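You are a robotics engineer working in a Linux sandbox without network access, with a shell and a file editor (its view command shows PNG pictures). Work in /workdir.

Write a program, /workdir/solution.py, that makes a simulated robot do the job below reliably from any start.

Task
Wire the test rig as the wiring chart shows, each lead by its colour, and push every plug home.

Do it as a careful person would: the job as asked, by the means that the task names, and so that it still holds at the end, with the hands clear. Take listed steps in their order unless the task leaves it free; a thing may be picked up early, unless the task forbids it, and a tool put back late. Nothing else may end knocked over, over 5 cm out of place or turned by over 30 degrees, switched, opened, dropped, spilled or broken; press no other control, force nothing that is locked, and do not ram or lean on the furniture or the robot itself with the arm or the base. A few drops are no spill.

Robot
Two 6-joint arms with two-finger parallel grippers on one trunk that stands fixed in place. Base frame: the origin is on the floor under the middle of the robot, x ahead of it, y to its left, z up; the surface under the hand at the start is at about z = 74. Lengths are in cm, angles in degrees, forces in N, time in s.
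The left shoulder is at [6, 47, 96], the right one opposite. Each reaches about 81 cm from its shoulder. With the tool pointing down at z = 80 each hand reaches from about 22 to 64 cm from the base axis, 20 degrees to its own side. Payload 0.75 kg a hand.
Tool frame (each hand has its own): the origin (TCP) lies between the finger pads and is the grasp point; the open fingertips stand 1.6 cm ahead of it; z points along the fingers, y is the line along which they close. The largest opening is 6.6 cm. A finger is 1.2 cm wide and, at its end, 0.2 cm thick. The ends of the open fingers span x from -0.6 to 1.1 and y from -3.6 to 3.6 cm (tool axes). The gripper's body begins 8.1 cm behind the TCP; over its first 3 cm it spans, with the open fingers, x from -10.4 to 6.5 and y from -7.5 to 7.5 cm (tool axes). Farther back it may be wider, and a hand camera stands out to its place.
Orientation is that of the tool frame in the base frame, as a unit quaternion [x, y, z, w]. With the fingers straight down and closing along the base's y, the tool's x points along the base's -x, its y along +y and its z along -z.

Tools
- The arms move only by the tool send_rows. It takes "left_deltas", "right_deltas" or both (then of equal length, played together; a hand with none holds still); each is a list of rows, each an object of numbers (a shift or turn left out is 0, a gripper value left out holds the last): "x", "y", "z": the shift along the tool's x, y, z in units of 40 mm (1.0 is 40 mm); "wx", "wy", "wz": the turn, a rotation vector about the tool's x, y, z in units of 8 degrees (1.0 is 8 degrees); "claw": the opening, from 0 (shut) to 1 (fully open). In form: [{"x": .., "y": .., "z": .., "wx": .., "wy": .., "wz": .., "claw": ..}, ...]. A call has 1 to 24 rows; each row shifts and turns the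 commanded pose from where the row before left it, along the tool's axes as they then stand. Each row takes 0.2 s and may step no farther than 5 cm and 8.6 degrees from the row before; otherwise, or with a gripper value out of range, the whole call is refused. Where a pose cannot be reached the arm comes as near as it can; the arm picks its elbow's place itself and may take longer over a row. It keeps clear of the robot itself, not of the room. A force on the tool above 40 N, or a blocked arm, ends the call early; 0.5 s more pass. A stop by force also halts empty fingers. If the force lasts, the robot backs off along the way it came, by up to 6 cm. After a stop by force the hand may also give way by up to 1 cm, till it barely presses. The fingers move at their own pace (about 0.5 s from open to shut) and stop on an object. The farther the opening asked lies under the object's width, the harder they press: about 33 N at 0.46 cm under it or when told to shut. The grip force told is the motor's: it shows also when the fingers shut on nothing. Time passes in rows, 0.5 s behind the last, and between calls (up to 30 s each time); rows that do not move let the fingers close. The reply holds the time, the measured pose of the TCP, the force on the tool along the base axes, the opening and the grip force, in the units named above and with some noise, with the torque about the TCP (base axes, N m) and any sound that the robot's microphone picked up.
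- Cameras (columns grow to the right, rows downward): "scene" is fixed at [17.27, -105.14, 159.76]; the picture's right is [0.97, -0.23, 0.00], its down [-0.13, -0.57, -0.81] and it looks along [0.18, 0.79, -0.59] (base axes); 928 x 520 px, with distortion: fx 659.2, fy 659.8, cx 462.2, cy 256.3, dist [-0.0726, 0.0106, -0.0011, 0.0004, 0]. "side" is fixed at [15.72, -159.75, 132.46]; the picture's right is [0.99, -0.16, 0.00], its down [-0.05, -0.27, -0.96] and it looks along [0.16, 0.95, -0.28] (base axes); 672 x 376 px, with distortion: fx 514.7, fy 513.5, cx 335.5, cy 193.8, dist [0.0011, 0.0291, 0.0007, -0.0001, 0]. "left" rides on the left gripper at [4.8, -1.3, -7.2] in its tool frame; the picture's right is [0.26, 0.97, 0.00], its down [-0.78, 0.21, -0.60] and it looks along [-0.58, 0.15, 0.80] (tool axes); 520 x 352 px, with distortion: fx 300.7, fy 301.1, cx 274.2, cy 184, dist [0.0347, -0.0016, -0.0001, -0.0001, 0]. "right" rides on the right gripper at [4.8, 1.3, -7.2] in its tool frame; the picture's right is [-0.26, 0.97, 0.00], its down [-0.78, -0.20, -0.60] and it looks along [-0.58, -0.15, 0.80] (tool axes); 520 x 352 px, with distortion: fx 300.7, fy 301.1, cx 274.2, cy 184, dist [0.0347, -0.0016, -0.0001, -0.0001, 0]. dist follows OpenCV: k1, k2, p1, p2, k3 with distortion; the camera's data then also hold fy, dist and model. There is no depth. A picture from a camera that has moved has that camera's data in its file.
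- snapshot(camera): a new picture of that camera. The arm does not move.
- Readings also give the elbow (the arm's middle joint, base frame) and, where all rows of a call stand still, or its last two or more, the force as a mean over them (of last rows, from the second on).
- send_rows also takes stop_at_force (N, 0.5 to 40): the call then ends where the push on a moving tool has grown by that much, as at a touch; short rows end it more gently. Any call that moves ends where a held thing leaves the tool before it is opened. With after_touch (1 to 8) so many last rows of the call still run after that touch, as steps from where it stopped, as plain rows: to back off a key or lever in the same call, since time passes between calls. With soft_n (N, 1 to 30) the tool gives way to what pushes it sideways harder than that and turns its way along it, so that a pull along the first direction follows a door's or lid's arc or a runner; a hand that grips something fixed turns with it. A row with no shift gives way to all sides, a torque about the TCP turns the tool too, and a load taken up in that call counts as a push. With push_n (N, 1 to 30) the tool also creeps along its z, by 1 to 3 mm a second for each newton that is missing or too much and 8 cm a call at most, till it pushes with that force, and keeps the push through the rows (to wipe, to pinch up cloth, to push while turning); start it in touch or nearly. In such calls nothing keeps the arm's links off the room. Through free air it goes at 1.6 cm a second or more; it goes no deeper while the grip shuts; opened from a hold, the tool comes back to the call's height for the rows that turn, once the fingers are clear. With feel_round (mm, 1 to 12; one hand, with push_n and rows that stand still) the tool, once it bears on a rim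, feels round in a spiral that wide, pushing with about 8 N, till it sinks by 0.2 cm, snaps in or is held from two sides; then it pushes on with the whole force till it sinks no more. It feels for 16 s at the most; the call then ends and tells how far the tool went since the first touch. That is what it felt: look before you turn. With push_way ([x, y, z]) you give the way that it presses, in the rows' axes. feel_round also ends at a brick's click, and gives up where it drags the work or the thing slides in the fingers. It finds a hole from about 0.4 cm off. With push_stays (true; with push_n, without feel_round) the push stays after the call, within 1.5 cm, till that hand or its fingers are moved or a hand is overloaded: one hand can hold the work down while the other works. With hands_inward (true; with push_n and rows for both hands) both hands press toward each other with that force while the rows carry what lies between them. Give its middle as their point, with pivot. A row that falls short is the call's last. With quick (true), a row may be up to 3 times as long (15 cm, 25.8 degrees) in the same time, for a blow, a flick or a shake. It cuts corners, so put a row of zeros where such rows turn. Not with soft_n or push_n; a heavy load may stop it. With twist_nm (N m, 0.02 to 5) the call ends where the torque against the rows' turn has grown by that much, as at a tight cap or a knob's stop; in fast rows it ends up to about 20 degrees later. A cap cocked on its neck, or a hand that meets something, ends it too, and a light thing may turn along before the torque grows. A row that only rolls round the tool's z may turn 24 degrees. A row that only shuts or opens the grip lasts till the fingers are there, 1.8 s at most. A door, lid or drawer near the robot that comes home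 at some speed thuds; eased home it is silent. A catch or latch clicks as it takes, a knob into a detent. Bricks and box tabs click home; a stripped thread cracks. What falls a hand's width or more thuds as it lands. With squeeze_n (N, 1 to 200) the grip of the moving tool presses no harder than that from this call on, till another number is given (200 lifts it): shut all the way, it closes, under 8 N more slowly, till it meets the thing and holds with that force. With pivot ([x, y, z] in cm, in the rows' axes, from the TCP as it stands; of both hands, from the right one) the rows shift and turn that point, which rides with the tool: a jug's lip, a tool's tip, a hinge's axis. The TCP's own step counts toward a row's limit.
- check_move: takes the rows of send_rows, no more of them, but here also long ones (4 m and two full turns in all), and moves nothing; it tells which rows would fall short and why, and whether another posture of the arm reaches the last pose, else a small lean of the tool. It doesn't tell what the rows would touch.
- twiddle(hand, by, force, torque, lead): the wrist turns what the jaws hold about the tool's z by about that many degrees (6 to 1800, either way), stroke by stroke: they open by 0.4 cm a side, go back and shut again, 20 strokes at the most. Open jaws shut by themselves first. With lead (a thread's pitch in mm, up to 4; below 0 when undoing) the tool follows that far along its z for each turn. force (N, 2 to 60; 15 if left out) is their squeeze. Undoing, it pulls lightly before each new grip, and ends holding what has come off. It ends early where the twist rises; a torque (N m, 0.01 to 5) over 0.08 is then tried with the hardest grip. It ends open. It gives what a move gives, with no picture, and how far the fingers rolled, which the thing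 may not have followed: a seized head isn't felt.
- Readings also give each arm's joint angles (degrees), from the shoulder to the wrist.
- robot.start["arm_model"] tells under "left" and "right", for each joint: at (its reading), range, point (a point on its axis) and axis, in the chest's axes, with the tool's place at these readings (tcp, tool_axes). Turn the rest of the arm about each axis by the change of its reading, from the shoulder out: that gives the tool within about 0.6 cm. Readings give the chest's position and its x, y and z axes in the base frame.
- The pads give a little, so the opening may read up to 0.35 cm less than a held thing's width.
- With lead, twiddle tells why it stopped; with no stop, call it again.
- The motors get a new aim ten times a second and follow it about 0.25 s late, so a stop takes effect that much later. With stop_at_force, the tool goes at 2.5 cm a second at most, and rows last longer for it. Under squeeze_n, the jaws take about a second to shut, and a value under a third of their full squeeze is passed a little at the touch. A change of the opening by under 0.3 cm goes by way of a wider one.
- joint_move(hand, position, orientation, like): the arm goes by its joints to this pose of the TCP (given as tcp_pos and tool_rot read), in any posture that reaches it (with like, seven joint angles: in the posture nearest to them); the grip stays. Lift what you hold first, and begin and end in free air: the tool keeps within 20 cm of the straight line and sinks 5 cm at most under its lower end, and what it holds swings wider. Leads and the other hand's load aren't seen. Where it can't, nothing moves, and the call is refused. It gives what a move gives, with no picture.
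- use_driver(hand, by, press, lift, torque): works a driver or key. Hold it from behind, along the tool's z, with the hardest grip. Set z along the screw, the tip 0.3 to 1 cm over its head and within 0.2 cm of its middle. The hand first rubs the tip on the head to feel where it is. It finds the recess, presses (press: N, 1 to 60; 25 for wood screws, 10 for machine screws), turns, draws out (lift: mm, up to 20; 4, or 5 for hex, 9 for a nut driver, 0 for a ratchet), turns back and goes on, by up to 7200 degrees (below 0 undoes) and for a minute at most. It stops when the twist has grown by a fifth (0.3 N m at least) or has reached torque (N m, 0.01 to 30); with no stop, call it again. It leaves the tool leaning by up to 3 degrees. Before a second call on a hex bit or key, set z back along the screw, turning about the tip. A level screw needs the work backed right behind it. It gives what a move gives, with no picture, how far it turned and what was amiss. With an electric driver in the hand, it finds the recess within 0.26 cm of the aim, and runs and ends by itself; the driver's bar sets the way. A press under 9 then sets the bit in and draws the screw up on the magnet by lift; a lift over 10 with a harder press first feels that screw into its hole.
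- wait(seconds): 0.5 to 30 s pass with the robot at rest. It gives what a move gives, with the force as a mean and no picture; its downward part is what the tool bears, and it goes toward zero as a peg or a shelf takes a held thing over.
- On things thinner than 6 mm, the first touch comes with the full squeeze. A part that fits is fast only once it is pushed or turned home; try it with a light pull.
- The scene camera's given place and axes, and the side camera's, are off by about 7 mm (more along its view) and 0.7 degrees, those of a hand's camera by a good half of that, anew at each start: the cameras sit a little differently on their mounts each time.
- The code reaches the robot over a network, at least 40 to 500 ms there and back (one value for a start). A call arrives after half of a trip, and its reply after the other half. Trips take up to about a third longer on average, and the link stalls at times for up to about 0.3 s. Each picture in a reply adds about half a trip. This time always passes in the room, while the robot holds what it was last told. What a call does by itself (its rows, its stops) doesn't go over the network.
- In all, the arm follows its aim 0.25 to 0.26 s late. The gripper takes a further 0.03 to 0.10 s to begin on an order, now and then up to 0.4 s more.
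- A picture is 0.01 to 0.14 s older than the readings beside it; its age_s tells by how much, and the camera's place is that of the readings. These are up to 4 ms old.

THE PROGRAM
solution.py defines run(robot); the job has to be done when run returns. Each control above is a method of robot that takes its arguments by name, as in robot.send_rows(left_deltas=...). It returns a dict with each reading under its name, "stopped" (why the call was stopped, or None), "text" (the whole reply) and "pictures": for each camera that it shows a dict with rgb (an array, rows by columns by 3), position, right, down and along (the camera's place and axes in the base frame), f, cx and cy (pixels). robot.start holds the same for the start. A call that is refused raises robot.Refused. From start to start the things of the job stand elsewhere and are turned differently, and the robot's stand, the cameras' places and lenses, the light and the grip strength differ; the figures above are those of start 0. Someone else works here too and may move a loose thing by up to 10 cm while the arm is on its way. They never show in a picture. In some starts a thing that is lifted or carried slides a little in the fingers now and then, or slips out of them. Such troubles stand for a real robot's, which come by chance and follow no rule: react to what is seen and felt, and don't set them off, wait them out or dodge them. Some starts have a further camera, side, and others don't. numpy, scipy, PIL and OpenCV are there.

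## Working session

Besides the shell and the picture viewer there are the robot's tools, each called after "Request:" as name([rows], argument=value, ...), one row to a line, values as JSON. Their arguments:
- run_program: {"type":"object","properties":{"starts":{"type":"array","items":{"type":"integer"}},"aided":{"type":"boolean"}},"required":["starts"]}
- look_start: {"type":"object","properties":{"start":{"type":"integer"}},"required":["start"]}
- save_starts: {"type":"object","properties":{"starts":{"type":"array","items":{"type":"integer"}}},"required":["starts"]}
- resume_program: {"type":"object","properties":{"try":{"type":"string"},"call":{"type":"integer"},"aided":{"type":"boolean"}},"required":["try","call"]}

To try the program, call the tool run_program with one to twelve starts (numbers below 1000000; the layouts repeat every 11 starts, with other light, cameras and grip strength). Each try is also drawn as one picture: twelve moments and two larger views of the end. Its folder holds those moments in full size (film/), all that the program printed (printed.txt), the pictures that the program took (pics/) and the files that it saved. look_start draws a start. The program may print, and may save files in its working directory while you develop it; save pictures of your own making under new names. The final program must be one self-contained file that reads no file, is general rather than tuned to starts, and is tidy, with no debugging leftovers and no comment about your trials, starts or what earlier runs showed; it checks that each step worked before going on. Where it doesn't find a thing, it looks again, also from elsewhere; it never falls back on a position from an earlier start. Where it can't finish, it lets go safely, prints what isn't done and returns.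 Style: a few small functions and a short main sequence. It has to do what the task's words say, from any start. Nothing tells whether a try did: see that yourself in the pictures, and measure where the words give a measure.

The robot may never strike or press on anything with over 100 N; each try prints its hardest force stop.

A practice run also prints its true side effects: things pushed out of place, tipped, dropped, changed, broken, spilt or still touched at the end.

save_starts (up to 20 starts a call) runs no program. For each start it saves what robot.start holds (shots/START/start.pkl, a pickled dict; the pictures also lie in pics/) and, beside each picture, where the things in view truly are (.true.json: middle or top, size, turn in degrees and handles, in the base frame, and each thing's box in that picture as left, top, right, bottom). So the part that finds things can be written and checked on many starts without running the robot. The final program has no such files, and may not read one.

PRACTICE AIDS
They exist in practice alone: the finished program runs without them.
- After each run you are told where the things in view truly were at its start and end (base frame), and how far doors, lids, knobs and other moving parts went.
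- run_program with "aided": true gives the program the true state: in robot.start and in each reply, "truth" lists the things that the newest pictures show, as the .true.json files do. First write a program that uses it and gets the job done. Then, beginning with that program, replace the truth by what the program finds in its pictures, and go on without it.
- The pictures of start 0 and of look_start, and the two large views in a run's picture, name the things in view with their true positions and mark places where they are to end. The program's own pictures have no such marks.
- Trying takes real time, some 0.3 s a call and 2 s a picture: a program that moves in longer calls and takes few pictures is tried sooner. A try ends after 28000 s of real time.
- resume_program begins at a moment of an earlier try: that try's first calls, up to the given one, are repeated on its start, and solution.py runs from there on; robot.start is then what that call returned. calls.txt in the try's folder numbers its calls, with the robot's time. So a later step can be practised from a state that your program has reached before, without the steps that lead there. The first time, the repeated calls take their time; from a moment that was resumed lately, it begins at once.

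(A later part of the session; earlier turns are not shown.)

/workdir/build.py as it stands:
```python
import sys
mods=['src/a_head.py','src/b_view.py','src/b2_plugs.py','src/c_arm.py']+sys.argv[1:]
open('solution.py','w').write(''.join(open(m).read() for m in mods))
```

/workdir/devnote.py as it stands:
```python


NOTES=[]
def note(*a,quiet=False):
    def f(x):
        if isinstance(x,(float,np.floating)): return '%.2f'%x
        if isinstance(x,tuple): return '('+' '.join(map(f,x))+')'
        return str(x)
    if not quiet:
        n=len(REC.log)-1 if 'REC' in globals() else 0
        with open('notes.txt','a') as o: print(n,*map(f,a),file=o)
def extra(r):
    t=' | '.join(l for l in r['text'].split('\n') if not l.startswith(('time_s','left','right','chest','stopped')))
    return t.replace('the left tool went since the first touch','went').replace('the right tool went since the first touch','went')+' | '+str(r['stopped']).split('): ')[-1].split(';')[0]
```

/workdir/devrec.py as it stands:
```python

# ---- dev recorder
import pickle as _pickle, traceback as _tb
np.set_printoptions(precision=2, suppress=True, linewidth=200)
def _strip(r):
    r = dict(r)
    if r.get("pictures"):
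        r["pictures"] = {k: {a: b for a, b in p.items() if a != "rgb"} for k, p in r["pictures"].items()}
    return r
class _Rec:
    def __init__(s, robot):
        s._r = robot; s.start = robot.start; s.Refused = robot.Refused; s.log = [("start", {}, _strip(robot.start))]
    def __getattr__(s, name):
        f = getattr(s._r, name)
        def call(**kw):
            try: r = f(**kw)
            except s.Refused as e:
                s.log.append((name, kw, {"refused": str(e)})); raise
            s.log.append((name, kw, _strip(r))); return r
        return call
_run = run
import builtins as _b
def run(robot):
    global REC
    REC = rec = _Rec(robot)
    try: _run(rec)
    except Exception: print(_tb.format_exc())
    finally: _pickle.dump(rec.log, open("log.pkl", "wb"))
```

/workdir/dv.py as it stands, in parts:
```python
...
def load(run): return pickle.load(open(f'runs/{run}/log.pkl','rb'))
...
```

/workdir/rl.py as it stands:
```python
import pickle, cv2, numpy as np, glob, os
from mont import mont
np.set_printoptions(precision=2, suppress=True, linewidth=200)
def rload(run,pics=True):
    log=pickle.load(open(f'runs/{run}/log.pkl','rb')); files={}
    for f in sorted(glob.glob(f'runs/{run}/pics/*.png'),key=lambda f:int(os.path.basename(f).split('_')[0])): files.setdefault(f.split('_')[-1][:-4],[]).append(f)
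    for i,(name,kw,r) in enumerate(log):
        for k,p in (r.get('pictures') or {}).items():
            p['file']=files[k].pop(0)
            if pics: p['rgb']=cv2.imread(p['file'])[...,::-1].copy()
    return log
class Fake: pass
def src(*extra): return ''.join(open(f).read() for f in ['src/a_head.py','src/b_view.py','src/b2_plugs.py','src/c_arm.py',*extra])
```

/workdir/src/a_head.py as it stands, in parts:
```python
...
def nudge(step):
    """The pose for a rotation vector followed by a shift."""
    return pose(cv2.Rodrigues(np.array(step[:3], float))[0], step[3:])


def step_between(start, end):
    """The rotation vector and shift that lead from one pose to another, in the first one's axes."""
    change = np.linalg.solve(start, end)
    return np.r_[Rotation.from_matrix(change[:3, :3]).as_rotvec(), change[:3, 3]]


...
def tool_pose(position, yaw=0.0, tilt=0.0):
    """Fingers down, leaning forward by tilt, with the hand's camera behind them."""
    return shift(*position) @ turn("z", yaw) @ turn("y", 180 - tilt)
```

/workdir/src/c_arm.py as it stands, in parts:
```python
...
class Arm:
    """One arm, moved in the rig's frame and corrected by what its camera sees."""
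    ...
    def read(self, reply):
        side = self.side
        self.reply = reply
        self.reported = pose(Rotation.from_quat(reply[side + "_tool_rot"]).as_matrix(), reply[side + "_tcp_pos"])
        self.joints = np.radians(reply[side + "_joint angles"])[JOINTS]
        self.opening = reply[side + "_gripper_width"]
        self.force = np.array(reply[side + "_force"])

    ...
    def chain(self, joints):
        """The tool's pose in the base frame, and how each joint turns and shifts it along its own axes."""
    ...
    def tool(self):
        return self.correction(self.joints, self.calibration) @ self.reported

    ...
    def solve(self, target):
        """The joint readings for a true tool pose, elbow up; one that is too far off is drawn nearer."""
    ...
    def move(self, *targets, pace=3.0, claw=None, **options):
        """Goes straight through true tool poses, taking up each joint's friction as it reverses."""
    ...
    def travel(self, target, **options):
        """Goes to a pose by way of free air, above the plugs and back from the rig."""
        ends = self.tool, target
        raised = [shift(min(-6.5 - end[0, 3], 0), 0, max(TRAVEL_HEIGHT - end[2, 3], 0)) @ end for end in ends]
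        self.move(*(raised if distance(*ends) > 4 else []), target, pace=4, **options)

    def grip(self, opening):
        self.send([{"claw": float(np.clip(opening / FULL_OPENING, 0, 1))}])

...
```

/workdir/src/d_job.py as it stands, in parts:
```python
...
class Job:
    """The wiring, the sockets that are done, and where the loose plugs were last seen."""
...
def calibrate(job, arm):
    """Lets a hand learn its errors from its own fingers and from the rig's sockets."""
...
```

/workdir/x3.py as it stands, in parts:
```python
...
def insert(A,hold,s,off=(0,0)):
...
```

View /workdir/runs/011_start0/film.png

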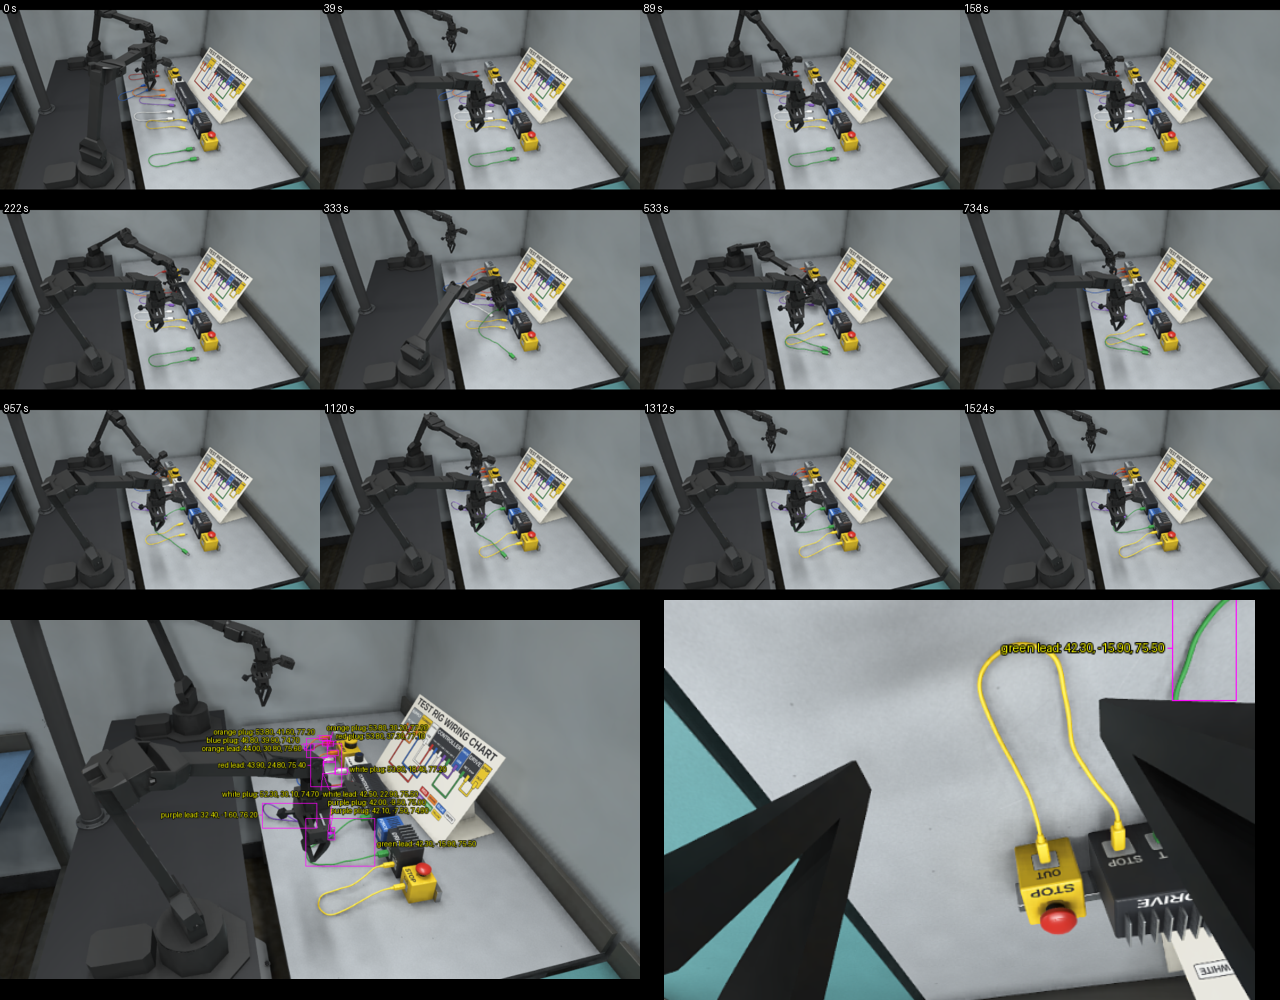

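```bash
cd /workdir && cat > t_kp.py <<'E'
import sys
from rl import *
exec(src('devnote.py'))
log=rload(sys.argv[1],False); rb=Fake(); rb.start=log[0][2]
S={}
for side in ('left','right'):
    rb.start['pictures'][side]['rgb']=np.zeros((9,9,3)); A=Arm(rb,side); S[side]=dict(A=A,cmd=A.reported.copy(),ok=True,rows=[])
def ik(A,T,q):
    q=q.copy()
    for _ in range(6):
        t,J=A.chain(q); q+=np.linalg.solve(J,step_between(t,T))
    return q
for i,(name,kw,r) in enumerate(log):
    if name!='send_rows': continue
    side='left' if 'left_deltas' in kw else 'right'; s=S[side]; A=s['A']; A.read(r)
    for row in kw[side+'_deltas']:
        g=lambda k:row.get(k,0)
        s['cmd']=s['cmd']@nudge(np.r_[np.radians([g('wx'),g('wy'),g('wz')])*8,np.array([g('x'),g('y'),g('z')])*4])
    re='commanded pose is now' in r['text']
    if 'push_n' in kw: s['ok']=False
    if re: s['cmd']=A.reported.copy(); s['ok']=True; continue
    if not s['ok']: continue
    q=ik(A,A.reported,A.joints); qc=ik(A,s['cmd'],q)
    t,J=A.chain(q); R=t[:3,:3]
    W=np.r_[R.T@np.array(r[side+'_torque']),R.T@A.force/100]
    s['rows'].append(np.r_[i,np.degrees(qc-q),J.T@W,np.degrees(q),np.degrees(q-A.joints)])
for side in S:
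    D=np.array(S[side]['rows']); print(side,len(D)); np.save(f'/tmp/{side}.npy',D)
    for j in range(6):
        x,y=D[:,1+j],D[:,7+j]; m=abs(x)<2.5
        p=np.polyfit(x[m],y[m],1); print(j,'Nm/deg %.3f off %.3f  resid %.3f Nm  lagstd %.2f  dq %.3f'%(p[0],p[1],np.std(y[m]-np.polyval(p,x[m])),x[m].std(),D[:,19+j].std()))
import matplotlib; matplotlib.use('Agg')
E
python t_kp.py 011_start0; python - <<'E'
import sys; sys.path.insert(0,'/workdir')
import os; os.chdir('/workdir')
from rl import *
log=rload('011_start0',False)
for i in (47,48,100,183): print(i,log[i][1].keys(),log[i][2]['text'],'\n')
E
```

```text
left 290
0 Nm/deg -0.097 off -0.026  resid 0.358 Nm  lagstd 0.28  dq 0.043
1 Nm/deg -0.416 off 0.001  resid 1.049 Nm  lagstd 0.85  dq 0.047
2 Nm/deg -1.901 off -0.833  resid 1.733 Nm  lagstd 0.57  dq 0.072
3 Nm/deg -0.006 off -0.001  resid 0.105 Nm  lagstd 0.69  dq 0.108
4 Nm/deg -0.455 off 0.106  resid 1.352 Nm  lagstd 0.41  dq 0.079
5 Nm/deg 0.007 off 0.001  resid 0.038 Nm  lagstd 0.59  dq 0.124
right 249
0 Nm/deg -0.112 off -0.010  resid 0.302 Nm  lagstd 0.29  dq 0.045
1 Nm/deg 0.108 off 0.065  resid 0.934 Nm  lagstd 0.68  dq 0.053
2 Nm/deg -2.511 off -1.158  resid 1.564 Nm  lagstd 0.69  dq 0.086
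3 Nm/deg 0.012 off 0.011  resid 0.135 Nm  lagstd 0.63  dq 0.075
4 Nm/deg 0.697 off -0.194  resid 1.454 Nm  lagstd 0.41  dq 0.092
5 Nm/deg -0.009 off 0.006  resid 0.040 Nm  lagstd 0.59  dq 0.092
47 dict_keys(['left_deltas']) time_s: 65.6
left_tcp_pos: [51.51, 25.69, 78.2]
left_tool_rot: [-0.002, 0.99, -0.029, 0.136]
left_force: [-7.4, 3.6, 1.5]
left_torque: [-0.09, -0.23, -0.06]
left_gripper_width: 1.5
left_grip_force: 32.5
left_joint angles: [26.7, 35.3, 0.0, 95.5, -7.3, 33.9, 32.4]
left_elbow: [25.94, 36.78, 117.21]
right_tcp_pos: [30.97, -36.57, 96.36]
right_tool_rot: [0.001, 1.0, 0.007, -0.005]
right_force: [1.8, 1.4, -0.8]
right_torque: [0.02, -0.07, -0.01]
right_gripper_width: 6.61
right_grip_force: 0.1
right_joint angles: [21.9, -13.1, 0.0, 123.1, 1.1, 70.3, 21.6]
right_elbow: [5.1, -47.6, 126.41]
left joints allow a turn about the tool's z of: [200.0, -140.0]
chest position: [0.02, 0.0, 95.99]
chest axes: [[1.0, 0.0, 0.0], [0.0, 1.0, 0.0], [0.0, 0.0, 1.0]] 

48 dict_keys(['left_deltas', 'push_n', 'push_way', 'feel_round']) time_s: 83.2
left_tcp_pos: [52.29, 25.58, 77.52]
left_tool_rot: [0.012, 0.994, -0.022, 0.109]
left_force: [-19.1, 3.8, -1.8]
left_mean force: [-16.89, 3.61, 0.89]
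left_torque: [-0.13, -0.11, -0.05]
left_gripper_width: 1.5
left_grip_force: 33.0
left_joint angles: [26.1, 38.5, 0.0, 90.3, -4.9, 38.9, 28.1]
left_elbow: [27.14, 36.8, 116.09]
right_tcp_pos: [30.95, -36.58, 96.4]
right_tool_rot: [0.001, 1.0, 0.008, -0.005]
right_force: [0.4, 1.3, 0.1]
right_mean force: [1.41, 0.71, -0.46]
right_torque: [-0.05, -0.01, -0.03]
right_gripper_width: 6.61
right_grip_force: 0.0
right_joint angles: [21.9, -13.3, 0.0, 123.2, 1.1, 70.4, 21.6]
right_elbow: [5.1, -47.6, 126.41]
left joints allow a turn about the tool's z of: [200.0, -140.0]
the left tool went since the first touch: [0.39, 0.01, -0.5]
chest position: [0.0, 0.0, 95.99]
chest axes: [[1.0, 0.0, 0.0003], [0.0, 1.0, -0.0001], [-0.0003, 0.0001, 1.0]] 

100 dict_keys(['left_deltas', 'push_n', 'push_way', 'feel_round']) time_s: 183.1
left_tcp_pos: [53.55, 37.57, 78.45]
left_tool_rot: [-0.003, 0.991, -0.017, 0.131]
left_force: [2.0, -1.2, 5.5]
left_mean force: [-15.32, 1.57, 6.41]
left_torque: [0.04, 0.22, 0.0]
left_gripper_width: 1.16
left_grip_force: 33.1
left_joint angles: [11.7, 32.7, 0.0, 100.0, -2.1, 32.3, 13.7]
left_elbow: [26.98, 42.86, 118.1]
right_tcp_pos: [30.95, -36.61, 96.43]
right_tool_rot: [0.001, 1.0, 0.008, -0.004]
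right_force: [-0.5, 0.0, -0.2]
right_mean force: [0.01, 0.09, -0.04]
right_torque: [0.01, -0.04, 0.0]
right_gripper_width: 6.61
right_grip_force: 0.0
right_joint angles: [21.8, -13.4, 0.0, 123.2, 1.1, 70.4, 21.5]
right_elbow: [4.65, -47.07, 126.55]
left joints allow a turn about the tool's z of: [190.0, -160.0]
the left tool went since the first touch: [0.84, -0.03, 0.02]
chest position: [0.0, 0.0, 95.99]
chest axes: [[1.0, 0.0, 0.0003], [0.0, 1.0, 0.0001], [-0.0003, -0.0001, 1.0]]
heard: snap
stopped in row 6 (left hand): it sank and bears again, or is held from two sides; the commanded pose is now the measured one 

183 dict_keys(['right_deltas', 'push_n', 'push_way', 'feel_round']) time_s: 332.7
left_tcp_pos: [30.65, 38.91, 96.25]
left_tool_rot: [0.015, 0.999, -0.047, 0.018]
left_force: [1.8, 0.3, 0.8]
left_mean force: [2.29, -0.78, -0.76]
left_torque: [0.03, 0.11, -0.02]
left_gripper_width: 6.6
left_grip_force: 0.0
left_joint angles: [14.5, -17.7, 0.0, 127.7, 5.1, 66.8, 10.9]
left_elbow: [2.6, 47.98, 126.4]
right_tcp_pos: [52.09, -6.66, 77.6]
right_tool_rot: [-0.048, 0.995, -0.009, 0.088]
right_force: [5.5, 4.2, -0.6]
right_mean force: [-16.24, -3.05, 0.65]
right_torque: [-0.1, 0.09, -0.03]
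right_gripper_width: 1.49
right_grip_force: 33.3
right_joint angles: [43.6, 63.7, 0.0, 39.1, -7.7, 70.3, 40.3]
right_elbow: [27.22, -26.79, 104.07]
right joints allow a turn about the tool's z of: [130.0, -210.0]
the right tool went since the first touch: [0.2, 0.4, -0.1]
chest position: [0.02, 0.0, 95.99]
chest axes: [[1.0, 0.0, 0.0], [0.0, 1.0, 0.0], [0.0, 0.0, 1.0]]
stops so far: 1, the hardest at 40 N
stopped in row 6 (right hand): the force on the tool passed its limit at 40 N (the readings are from after the stop); the commanded pose is now the measured one 
Traceback (most recent call last):
  File "/workdir/t_kp.py", line 32, in <module>
    import matplotlib; matplotlib.use('Agg')
    ^^^^^^^^^^^^^^^^^
ModuleNotFoundError: No module named 'matplotlib'
```

```bash
cd /workdir && python t_cmd.py 011_start0 30-48 100-117 170-183 495-503 | cut -c1-170; cat xc.py
```

```text
 30 l  6 dc 23.77  9.13 -12.67  4.59 | dq 23.72  9.32 -13.11  4.41 | lag  0.15  0.62 -0.47 -0.60  0.06  0.34 | [-6.4  3.5 -0.1]   15.0
 32 l  7 dc 15.86 18.32 -29.58 11.90 | dq 16.20 18.65 -29.90 12.11 | lag -0.19  0.29 -0.15  0.31 -0.15 -0.17 | [-6.8  7.2 -1.8]   33.0
 34 l  7 dc -7.95 -32.19 47.92 -17.26 | dq -7.87 -31.14 47.25 -17.16 | lag -0.27 -0.75  0.52  0.21 -0.24 -0.38 | [ 5.1 -5.3 -1.5]   2.0
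 36 l  8 dc  5.00 16.41  4.36 -19.11 | dq  4.62 15.05  4.36 -18.99 | lag  0.10  0.61  0.52 -0.53 -0.36  0.49 | [ 1.3 -0.8  3.1]   17.0
 38 l  1 dc  0.00 -0.00 -0.00  0.00 | dq  0.07  0.12  0.06 -0.11 | lag  0.03  0.49  0.45  0.07 -0.25 -0.13 | [ 0.8 -1.1  2.9]   17.0
 39 l  3 dc  0.05  3.96  0.71 -4.33 | dq  0.01  3.81  0.71 -4.20 | lag  0.07  0.64  0.45 -0.10 -0.38 -0.07 | [ 1.9 -1.3  3. ]   21.0
 40 l  2 dc  0.07  1.90 -1.02 -1.67 | dq -0.01  1.88 -0.46 -2.03 | lag  0.15  0.66 -0.10  0.07 -0.02 -0.14 | [-2.   1.   2.6]   23.0
 41 l  2 dc  0.05  1.59  0.99 -1.30 | dq  0.11  1.55  0.36 -0.86 | lag  0.09  0.70  0.53  0.26 -0.47 -0.13 | [ 0.9 -1.1  4.3]   25.0
 42 l  1 dc  0.00  0.00  0.00  0.00 | dq -0.18 -0.01  0.03 -0.35 | lag  0.27  0.71  0.50 -0.39 -0.11  0.58 | [ 1.4 -1.8  4.9]   25.0
 43 l  8 dc -15.27  3.92 -22.06  7.30 | dq -14.96  3.92 -21.42  7.30 | lag -0.04  0.71 -0.14 -0.78 -0.11  0.42 | [-1.3 -0.1  1.6]   28.0
 45 l  3 dc -1.08  4.10 -4.62  0.67 | dq -1.01  4.40 -4.41  0.64 | lag -0.10  0.41 -0.35 -0.60 -0.08  0.28 | [-6.6  3.4  1.2]   33.0
 46 l  2 dc -0.50  1.54 -1.91  0.26 | dq -0.42  1.49 -1.70 -0.10 | lag -0.18  0.46 -0.56 -0.43  0.27  0.28 | [-7.4  3.4  0.9]   34.0
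 47 l  2 dc -0.39  0.93 -1.54  0.58 | dq -0.42  1.02 -1.76  0.69 | lag -0.14  0.37 -0.34 -0.60  0.16  0.26 | [-7.4  3.6  1.5]   35.0
 48 l  6 dc -0.00  0.00  0.00 -0.00 | dq -0.67  3.10 -5.18  5.05 | lag  0.52 -2.73  4.83 -2.97 -4.89  4.56 | [-19.1   3.8  -1.8] PUSH  38.0
100 l  6 dc -11.30  6.16 -24.90 18.81 | dq -0.23  2.10 -4.65  4.29 | lag  0.00  0.00 -0.00 -0.00  0.00  0.00 | [ 2.  -1.2  5.5] PUSH REBASE 33.0
101 l  1 dc -0.00 -0.00  0.00 -0.00 | dq -0.02  0.04  0.00 -0.29 | lag  0.02 -0.04 -0.00 -0.09  0.29 -0.04 | [3.  0.  0.4]   33.0
102 l  5 dc  0.60 -8.99  3.18  5.54 | dq  0.55 -8.02  3.15  5.05 | lag  0.07 -1.02  0.03  0.28  0.78 -0.45 | [ 7.  -1.7 -4.5]   25.0
103 l  1 dc -0.00 -0.00  0.00 -0.00 | dq -0.00 -0.15  0.14  0.06 | lag  0.07 -0.87 -0.12 -0.16  0.72 -0.01 | [ 4.7  0.2 -4.2]   25.0
105 l  4 dc  2.94 -2.11 14.12 -13.03 | dq  2.68 -3.74 14.13 -12.63 | lag  0.33  0.76 -0.12 -0.38  0.32  0.49 | [2.1 0.1 2.8]   21.0
107 l  1 dc -0.00 -0.00  0.00 -0.00 | dq  0.07  0.19  0.08 -0.22 | lag  0.26  0.57 -0.20  0.03  0.54 -0.05 | [-0.3  0.4  2.1]   21.0
108 l  3 dc  2.51  4.77 -2.28 -0.79 | dq  2.36  4.79 -1.86 -0.47 | lag  0.42  0.56 -0.61 -0.26  0.23  0.20 | [-6.   1.8  3.7]   26.0
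109 l  1 dc  0.09  1.68 -0.19 -1.65 | dq  0.07  1.52 -0.22 -1.72 | lag  0.45  0.72 -0.59 -0.34  0.30  0.48 | [-4.3  1.7  3.3]   27.0
110 l  1 dc  0.03  1.40 -0.01 -1.29 | dq  0.09  1.44 -0.37 -1.05 | lag  0.38  0.68 -0.23  0.18  0.07  0.34 | [-4.4  1.3  6.5]   29.0
111 l  1 dc  0.00  0.00 -0.00  0.00 | dq  0.07  0.07 -0.06 -0.01 | lag  0.31  0.60 -0.17  0.72  0.07 -0.33 | [-3.   1.9  5.3]   29.0
112 l 11 dc 25.53 14.83 -42.55 29.02 | dq 25.81 14.72 -41.43 28.73 | lag  0.03  0.70 -1.29  0.76  0.36 -0.17 | [-6.6  5.6  1.5]   44.0
114 l  3 dc -1.81  4.75 -6.10  2.91 | dq -1.84  4.96 -6.48  2.74 | lag  0.07  0.49 -0.92  1.06  0.53 -0.53 | [-7.8  7.6  0.8]   48.0
115 l  2 dc -0.57  1.66 -2.33  0.57 | dq -0.45  1.89 -2.65  0.79 | lag -0.06  0.27 -0.60  0.88  0.31 -0.76 | [-8.1  8.   1.3]   50.0
116 l  2 dc -0.39  1.07 -1.71  0.56 | dq -0.47  1.05 -1.80  0.83 | lag  0.03  0.29 -0.50  0.62  0.04 -0.31 | [-9.5  7.6  1.7]   51.0
117 l  6 dc -0.00 -0.00  0.00 -0.00 | dq  0.06  5.32 -9.41  6.28 | lag -0.03 -5.03  8.91 -2.20 -6.24  4.66 | [-15.    1.5  -2.7] PUSH  57.0
170 l 11 dc -21.19 -50.89 40.54 24.83 | dq -21.47 -51.60 40.52 24.08 | lag  0.53 -0.29  0.01 -0.81  0.76  0.93 | [ 6.4 -2.   0.6]   -17.0
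171 r  8 dc -4.17 37.61 -11.37 -39.36 | dq -3.75 36.85 -11.60 -39.06 | lag -0.17  0.38  0.46 -1.98  0.01  1.73 | [1.4 0.7 1.7]   24.0
173 r  1 dc -0.00  0.00 -0.00  0.00 | dq  0.04  0.21  0.10  0.16 | lag -0.21  0.17  0.36 -1.60 -0.15  1.38 | [-2.7 -0.4  1.1]   24.0
174 r  3 dc -0.43  3.32  0.71 -4.36 | dq -0.31  3.08  0.72 -4.48 | lag -0.33  0.41  0.35 -1.33 -0.04  0.58 | [1.5 0.6 3.6]   27.0
175 r  2 dc  0.00  1.60 -0.98 -1.63 | dq -0.06  1.63 -0.25 -1.44 | lag -0.27  0.38 -0.38 -1.52 -0.23  0.94 | [-5.2 -1.7  2.4]   29.0
176 r  2 dc  0.29  1.34  1.03 -1.37 | dq -0.02  1.20  0.36 -1.43 | lag  0.04  0.52  0.29 -2.08 -0.17  1.58 | [-0.4 -0.1  3. ]   30.0
177 r  1 dc  0.00  0.00 -0.00  0.00 | dq -0.06  0.08 -0.07 -0.07 | lag  0.10  0.44  0.36 -2.36 -0.10  1.88 | [ 0.1 -0.6  4.2]   30.0
178 r 11 dc 28.45 20.05 -50.36 35.09 | dq 28.58 19.90 -49.61 35.41 | lag -0.03  0.59 -0.39 -0.57 -0.42  0.65 | [-6.8 -7.3  1. ]   50.0
180 r  3 dc -1.25  3.95 -5.39  0.85 | dq -1.30  4.12 -5.49  0.58 | lag  0.02  0.42 -0.29 -0.36 -0.16  0.38 | [-9.1 -8.9  2.4]   54.0
181 r  2 dc -0.59  1.82 -2.72  0.75 | dq -0.53  2.08 -2.99  0.87 | lag -0.04  0.17 -0.02 -0.39 -0.28  0.08 | [-10.   -8.9   0.5]   56.0
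182 r  2 dc -0.39  1.21 -2.01  0.70 | dq -0.27  1.14 -1.96  0.85 | lag -0.16  0.23 -0.07 -0.26 -0.43 -0.29 | [-9.4 -8.5  1.4]   57.0
183 r  6 dc -0.64  5.95 -12.54  9.00 | dq -0.80  6.18 -12.61  8.57 | lag -0.00 -0.00  0.00  0.00 -0.00 -0.00 | [ 5.5  4.2 -0.6] PUSH REBASE 64.0
495 r  6 dc  0.00 -0.00  0.00 -0.00 | dq  0.09  6.63 -11.97  7.11 | lag -0.21 -5.75 10.82 -2.33 -6.45  4.32 | [-7.9  2.7 -2.7] PUSH  64.0
496 r  4 dc  2.00 -3.73  7.68 -3.54 | dq -0.83 -4.62  9.28 -5.13 | lag  2.63 -4.86  9.22 -1.70 -4.86  5.65 | [11.2 13.6 -4.6]   60.0
497 r  5 dc  3.10 -6.70  9.66 -2.57 | dq  1.78 -10.10 12.50 -4.37 | lag  3.95 -1.46  6.38 -1.10 -3.07  5.38 | [-2.2 -1.3  0.6]   49.0
499 r  3 dc -1.23  5.51 -7.49  3.23 | dq -0.90  5.76 -7.13  3.43 | lag  3.62 -1.71  6.01 -0.38 -3.26  4.70 | [-11.3  -9.4   1.6]   55.0
500 r  1 dc -0.63  1.97 -3.45  1.34 | dq -0.53  2.56 -4.67  2.24 | lag  3.52 -2.31  7.24 -0.33 -4.17  4.62 | [-10.3 -10.3   1.7]   58.0
501 r  2 dc -0.42  1.10 -1.79  0.61 | dq -0.33  1.75 -3.22  1.54 | lag  3.43 -2.96  8.67 -0.51 -5.10  4.81 | [-11.2 -10.5   0.2]   60.0
502 r  6 dc -4.67 13.24 -29.44 18.57 | dq -1.24 10.28 -20.78 13.47 | lag -0.00 -0.00  0.00  0.00 -0.00 -0.00 | [10.2  9.   4.3] PUSH REBASE 70.0
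503 r  1 dc -0.00 -0.00  0.00 -0.00 | dq  0.01 -0.46  1.97 -1.34 | lag -0.01  0.46 -1.97  0.04  1.34 -0.09 | [-1.7 -1.5 -2.3]   69.0

KIND=dict(red='dc',orange='dc',yellow='jack',green='net',blue='net',purple='usb',white='usb')
def rep(A,tag,target=None):
    T=A.tool
    e='' if target is None else step_between(target,T)
    if target is not None: e=(np.degrees(e[:3]), T[:3,3]-target[:3,3])
    print(len(REC.log)-1,tag,'t',A.reply['time_s'],'p',T[:3,3],'err',*e,'f',A.force,'w',A.opening,A.reply['stopped'] or '', extra(A.reply))
def extra(r):
    return ' | '.join(l for l in r['text'].split('\n') if not l.startswith(('time_s','left','right','chest')))
def calibrate(A,ys):
    views=[]
    for k,y in enumerate(ys):
        A.move(tool_pose((-16+3*(k%2),y,12-3*(k%2)),(-10,10)[k//2%2],(15,25)[k%2]),pace=4.5); views.append(A.picture())
    print('mount',A.learn_mount(views),[A.register(v) for v in views])
    for v in views: v.pose=A.camera(v,A.calibration); v.maps=colour_maps(v)
    return views
```

```bash
cd /workdir && cat >> t_kp.py <<'E'
E
sed -i '/matplotlib/d' t_kp.py; sed -i "s/s\['rows'\].append(np.r_\[i,np.degrees(qc-q),J.T@W,np.degrees(q),np.degrees(q-A.joints)\])/s['rows'].append(np.r_[i,np.degrees(qc-q),J.T@W,np.degrees(q),np.degrees(q-A.joints),A.force,r[side+'_torque'],(R@J[3:]).ravel()\/100,(R@J[:3]).ravel(),len(kw[side+'_deltas'])])/" t_kp.py; python t_kp.py 011_start0 >/dev/null; python - <<'E'
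import numpy as np
np.set_printoptions(precision=2,suppress=True,linewidth=200)
for side in ('left','right'):
    D=np.load(f'/tmp/{side}.npy'); lag=D[:,1:7]; F=D[:,25:28]; T=D[:,28:31]; Jv=D[:,31:49].reshape(-1,3,6); Jw=D[:,49:67].reshape(-1,3,6)
    m=(np.diff(D[:,0])<=2)&(D[1:,-1]<=5)
    for name in ('pinv','three'):
        P=np.array([np.linalg.pinv(j.T) if name=='pinv' else np.c_[np.linalg.inv(j[:,:3].T),np.zeros((3,3))] for j in Jv])
        X=P*lag[:,None,:]
        dX=np.diff(X,axis=0)[m].reshape(-1,6); dF=np.diff(F,axis=0)[m].ravel()
        k=np.linalg.lstsq(dX,dF,rcond=None)[0]; print(side,name,k,np.std(dF),np.std(dF-dX@k),m.sum())
E
```

```text
left pinv [ -0.85  -1.96  -4.52  -0.64  -3.26 -98.73] 5.6436972340208 3.778015449904494 159
left three [-0.32 -1.93 -1.37  0.    0.    0.  ] 5.6436972340208 4.150652511551985 159
right pinv [  -0.21   -1.13   -4.35    1.03   -1.51 -996.08] 5.145974966481371 2.941309330453252 111
right three [-0.1  -0.93 -1.89  0.    0.    0.  ] 5.145974966481371 3.2958641108296107 111
```

```bash
cd /workdir && cat > x6.py <<'E'

def raw(A,d,n=1):
    v=A.reported[:3,:3].T@np.array(d,float)/4
    A.read(A.robot.send_rows(**{A.side+'_deltas':[dict(x=float(v[0]),y=float(v[1]),z=float(v[2]))]*n}))
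    note('raw',d,A.reply['time_s'],A.tool[:3,3],A.force,np.array(A.reply[A.side+'_torque']),np.degrees(A.joints),A.reply['stopped'] or '')
def run(robot):
    job=Job(robot); A=job.arms[0]
    calibrate(job,A)
    A.grip(0)
    for y,tilt in ((2.2,30),(33.0,20)):
        note('free',y)
        A.travel(tool_pose((-8,y,6),0,tilt))
        A.move(tool_pose((-6,y,6),0,tilt))
        for k in range(5): raw(A,(0.25,0,0))
        for k in range(4): raw(A,(0,0,0),2)
        for k in range(3): raw(A,(0.25,0,0))
        for k in range(8): raw(A,(0,0,0.3))
        for k in range(8): raw(A,(0,0,-0.3))
    note('press')
    y=2.2
    A.travel(tool_pose((-4,y,6.8),0,50))
    A.move(tool_pose((-2,y,6.8),0,50))
    for k in range(8): raw(A,(0.4,0,0.1))
    for k in range(8): raw(A,(-0.4,0,-0.1))
    A.travel(tool_pose((-30,30,6),0,16)); A.travel(tool_pose((-2,50,5),0,16))
    A.move(tool_pose((-2,50,2),0,16))
    for k in range(6): raw(A,(0,0,-0.6))
    for k in range(3): raw(A,(0.4,0,0))
    for k in range(3): raw(A,(-0.4,0.3,0))
    for k in range(6): raw(A,(0,0,0.8))
E
sed -i 's/    A.travel(tool_pose((-30,30,6),0,16)); A.travel(tool_pose((-2,50,5),0,16))/    A.travel(tool_pose((-4,51,5),0,16))/; s/A.move(tool_pose((-2,50,2),0,16))/A.move(tool_pose((-4,51,2),0,16))/' x6.py
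python build.py src/d_job.py x6.py devnote.py devrec.py
```

```text
(no output)
```

Request:
run_program(starts=[0])

```text
start 0: the program ran to its end; ended at 108 s after 108 calls; force stops 3, the hardest at 45 N; side effects: none; picture: runs/012_start0/film.png
truly, at the start (base frame, cm): red lead middle [36.0, 39.3, 74.3]; red plug middle [48.0, 42.7, 74.6], turned -89.0 degrees; red plug middle [48.2, 36.5, 74.6], turned -89.0 degrees; orange lead middle [35.6, 17.8, 74.7]; orange plug middle [47.8, 17.9, 74.6], turned -101.0 degrees; orange plug middle [46.6, 11.8, 74.6], turned -101.0 degrees; blue lead middle [26.2, 18.0, 74.2]; blue plug middle [36.3, 25.8, 74.7], turned -67.0 degrees; blue plug middle [38.7, 20.1, 74.7], turned -67.0 degrees; white lead middle [34.0, -6.0, 74.3]; white plug middle [46.5, -5.1, 74.6], turned -100.0 degrees; white plug middle [45.4, -11.2, 74.6], turned -100.0 degrees; purple lead middle [39.1, 7.8, 74.3]; purple plug middle [51.6, 6.4, 74.6], turned -111.0 degrees; purple plug middle [49.4, 0.6, 74.6], turned -111.0 degrees; green lead middle [36.4, -37.9, 74.3]
truly, at the end (base frame, cm): red lead middle [36.0, 39.3, 74.3]; red plug middle [48.0, 42.7, 74.6], turned -89.0 degrees; red plug middle [48.2, 36.5, 74.6], turned -89.0 degrees; orange lead middle [35.6, 17.8, 74.7]; orange plug middle [47.8, 17.9, 74.6], turned -101.0 degrees; orange plug middle [46.6, 11.8, 74.6], turned -101.0 degrees; blue lead middle [26.2, 18.0, 74.2]; blue plug middle [36.3, 25.8, 74.7], turned -67.0 degrees; blue plug middle [38.7, 20.1, 74.7], turned -67.0 degrees; white lead middle [34.0, -6.0, 74.3]; white plug middle [46.5, -5.1, 74.6], turned -100.0 degrees; white plug middle [45.4, -11.2, 74.6], turned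 -100.0 degrees; purple lead middle [39.1, 7.8, 74.3]; purple plug middle [51.6, 6.4, 74.6], turned -111.0 degrees; purple plug middle [49.4, 0.6, 74.6], turned -111.0 degrees; green lead middle [36.4, -37.9, 74.3]
```

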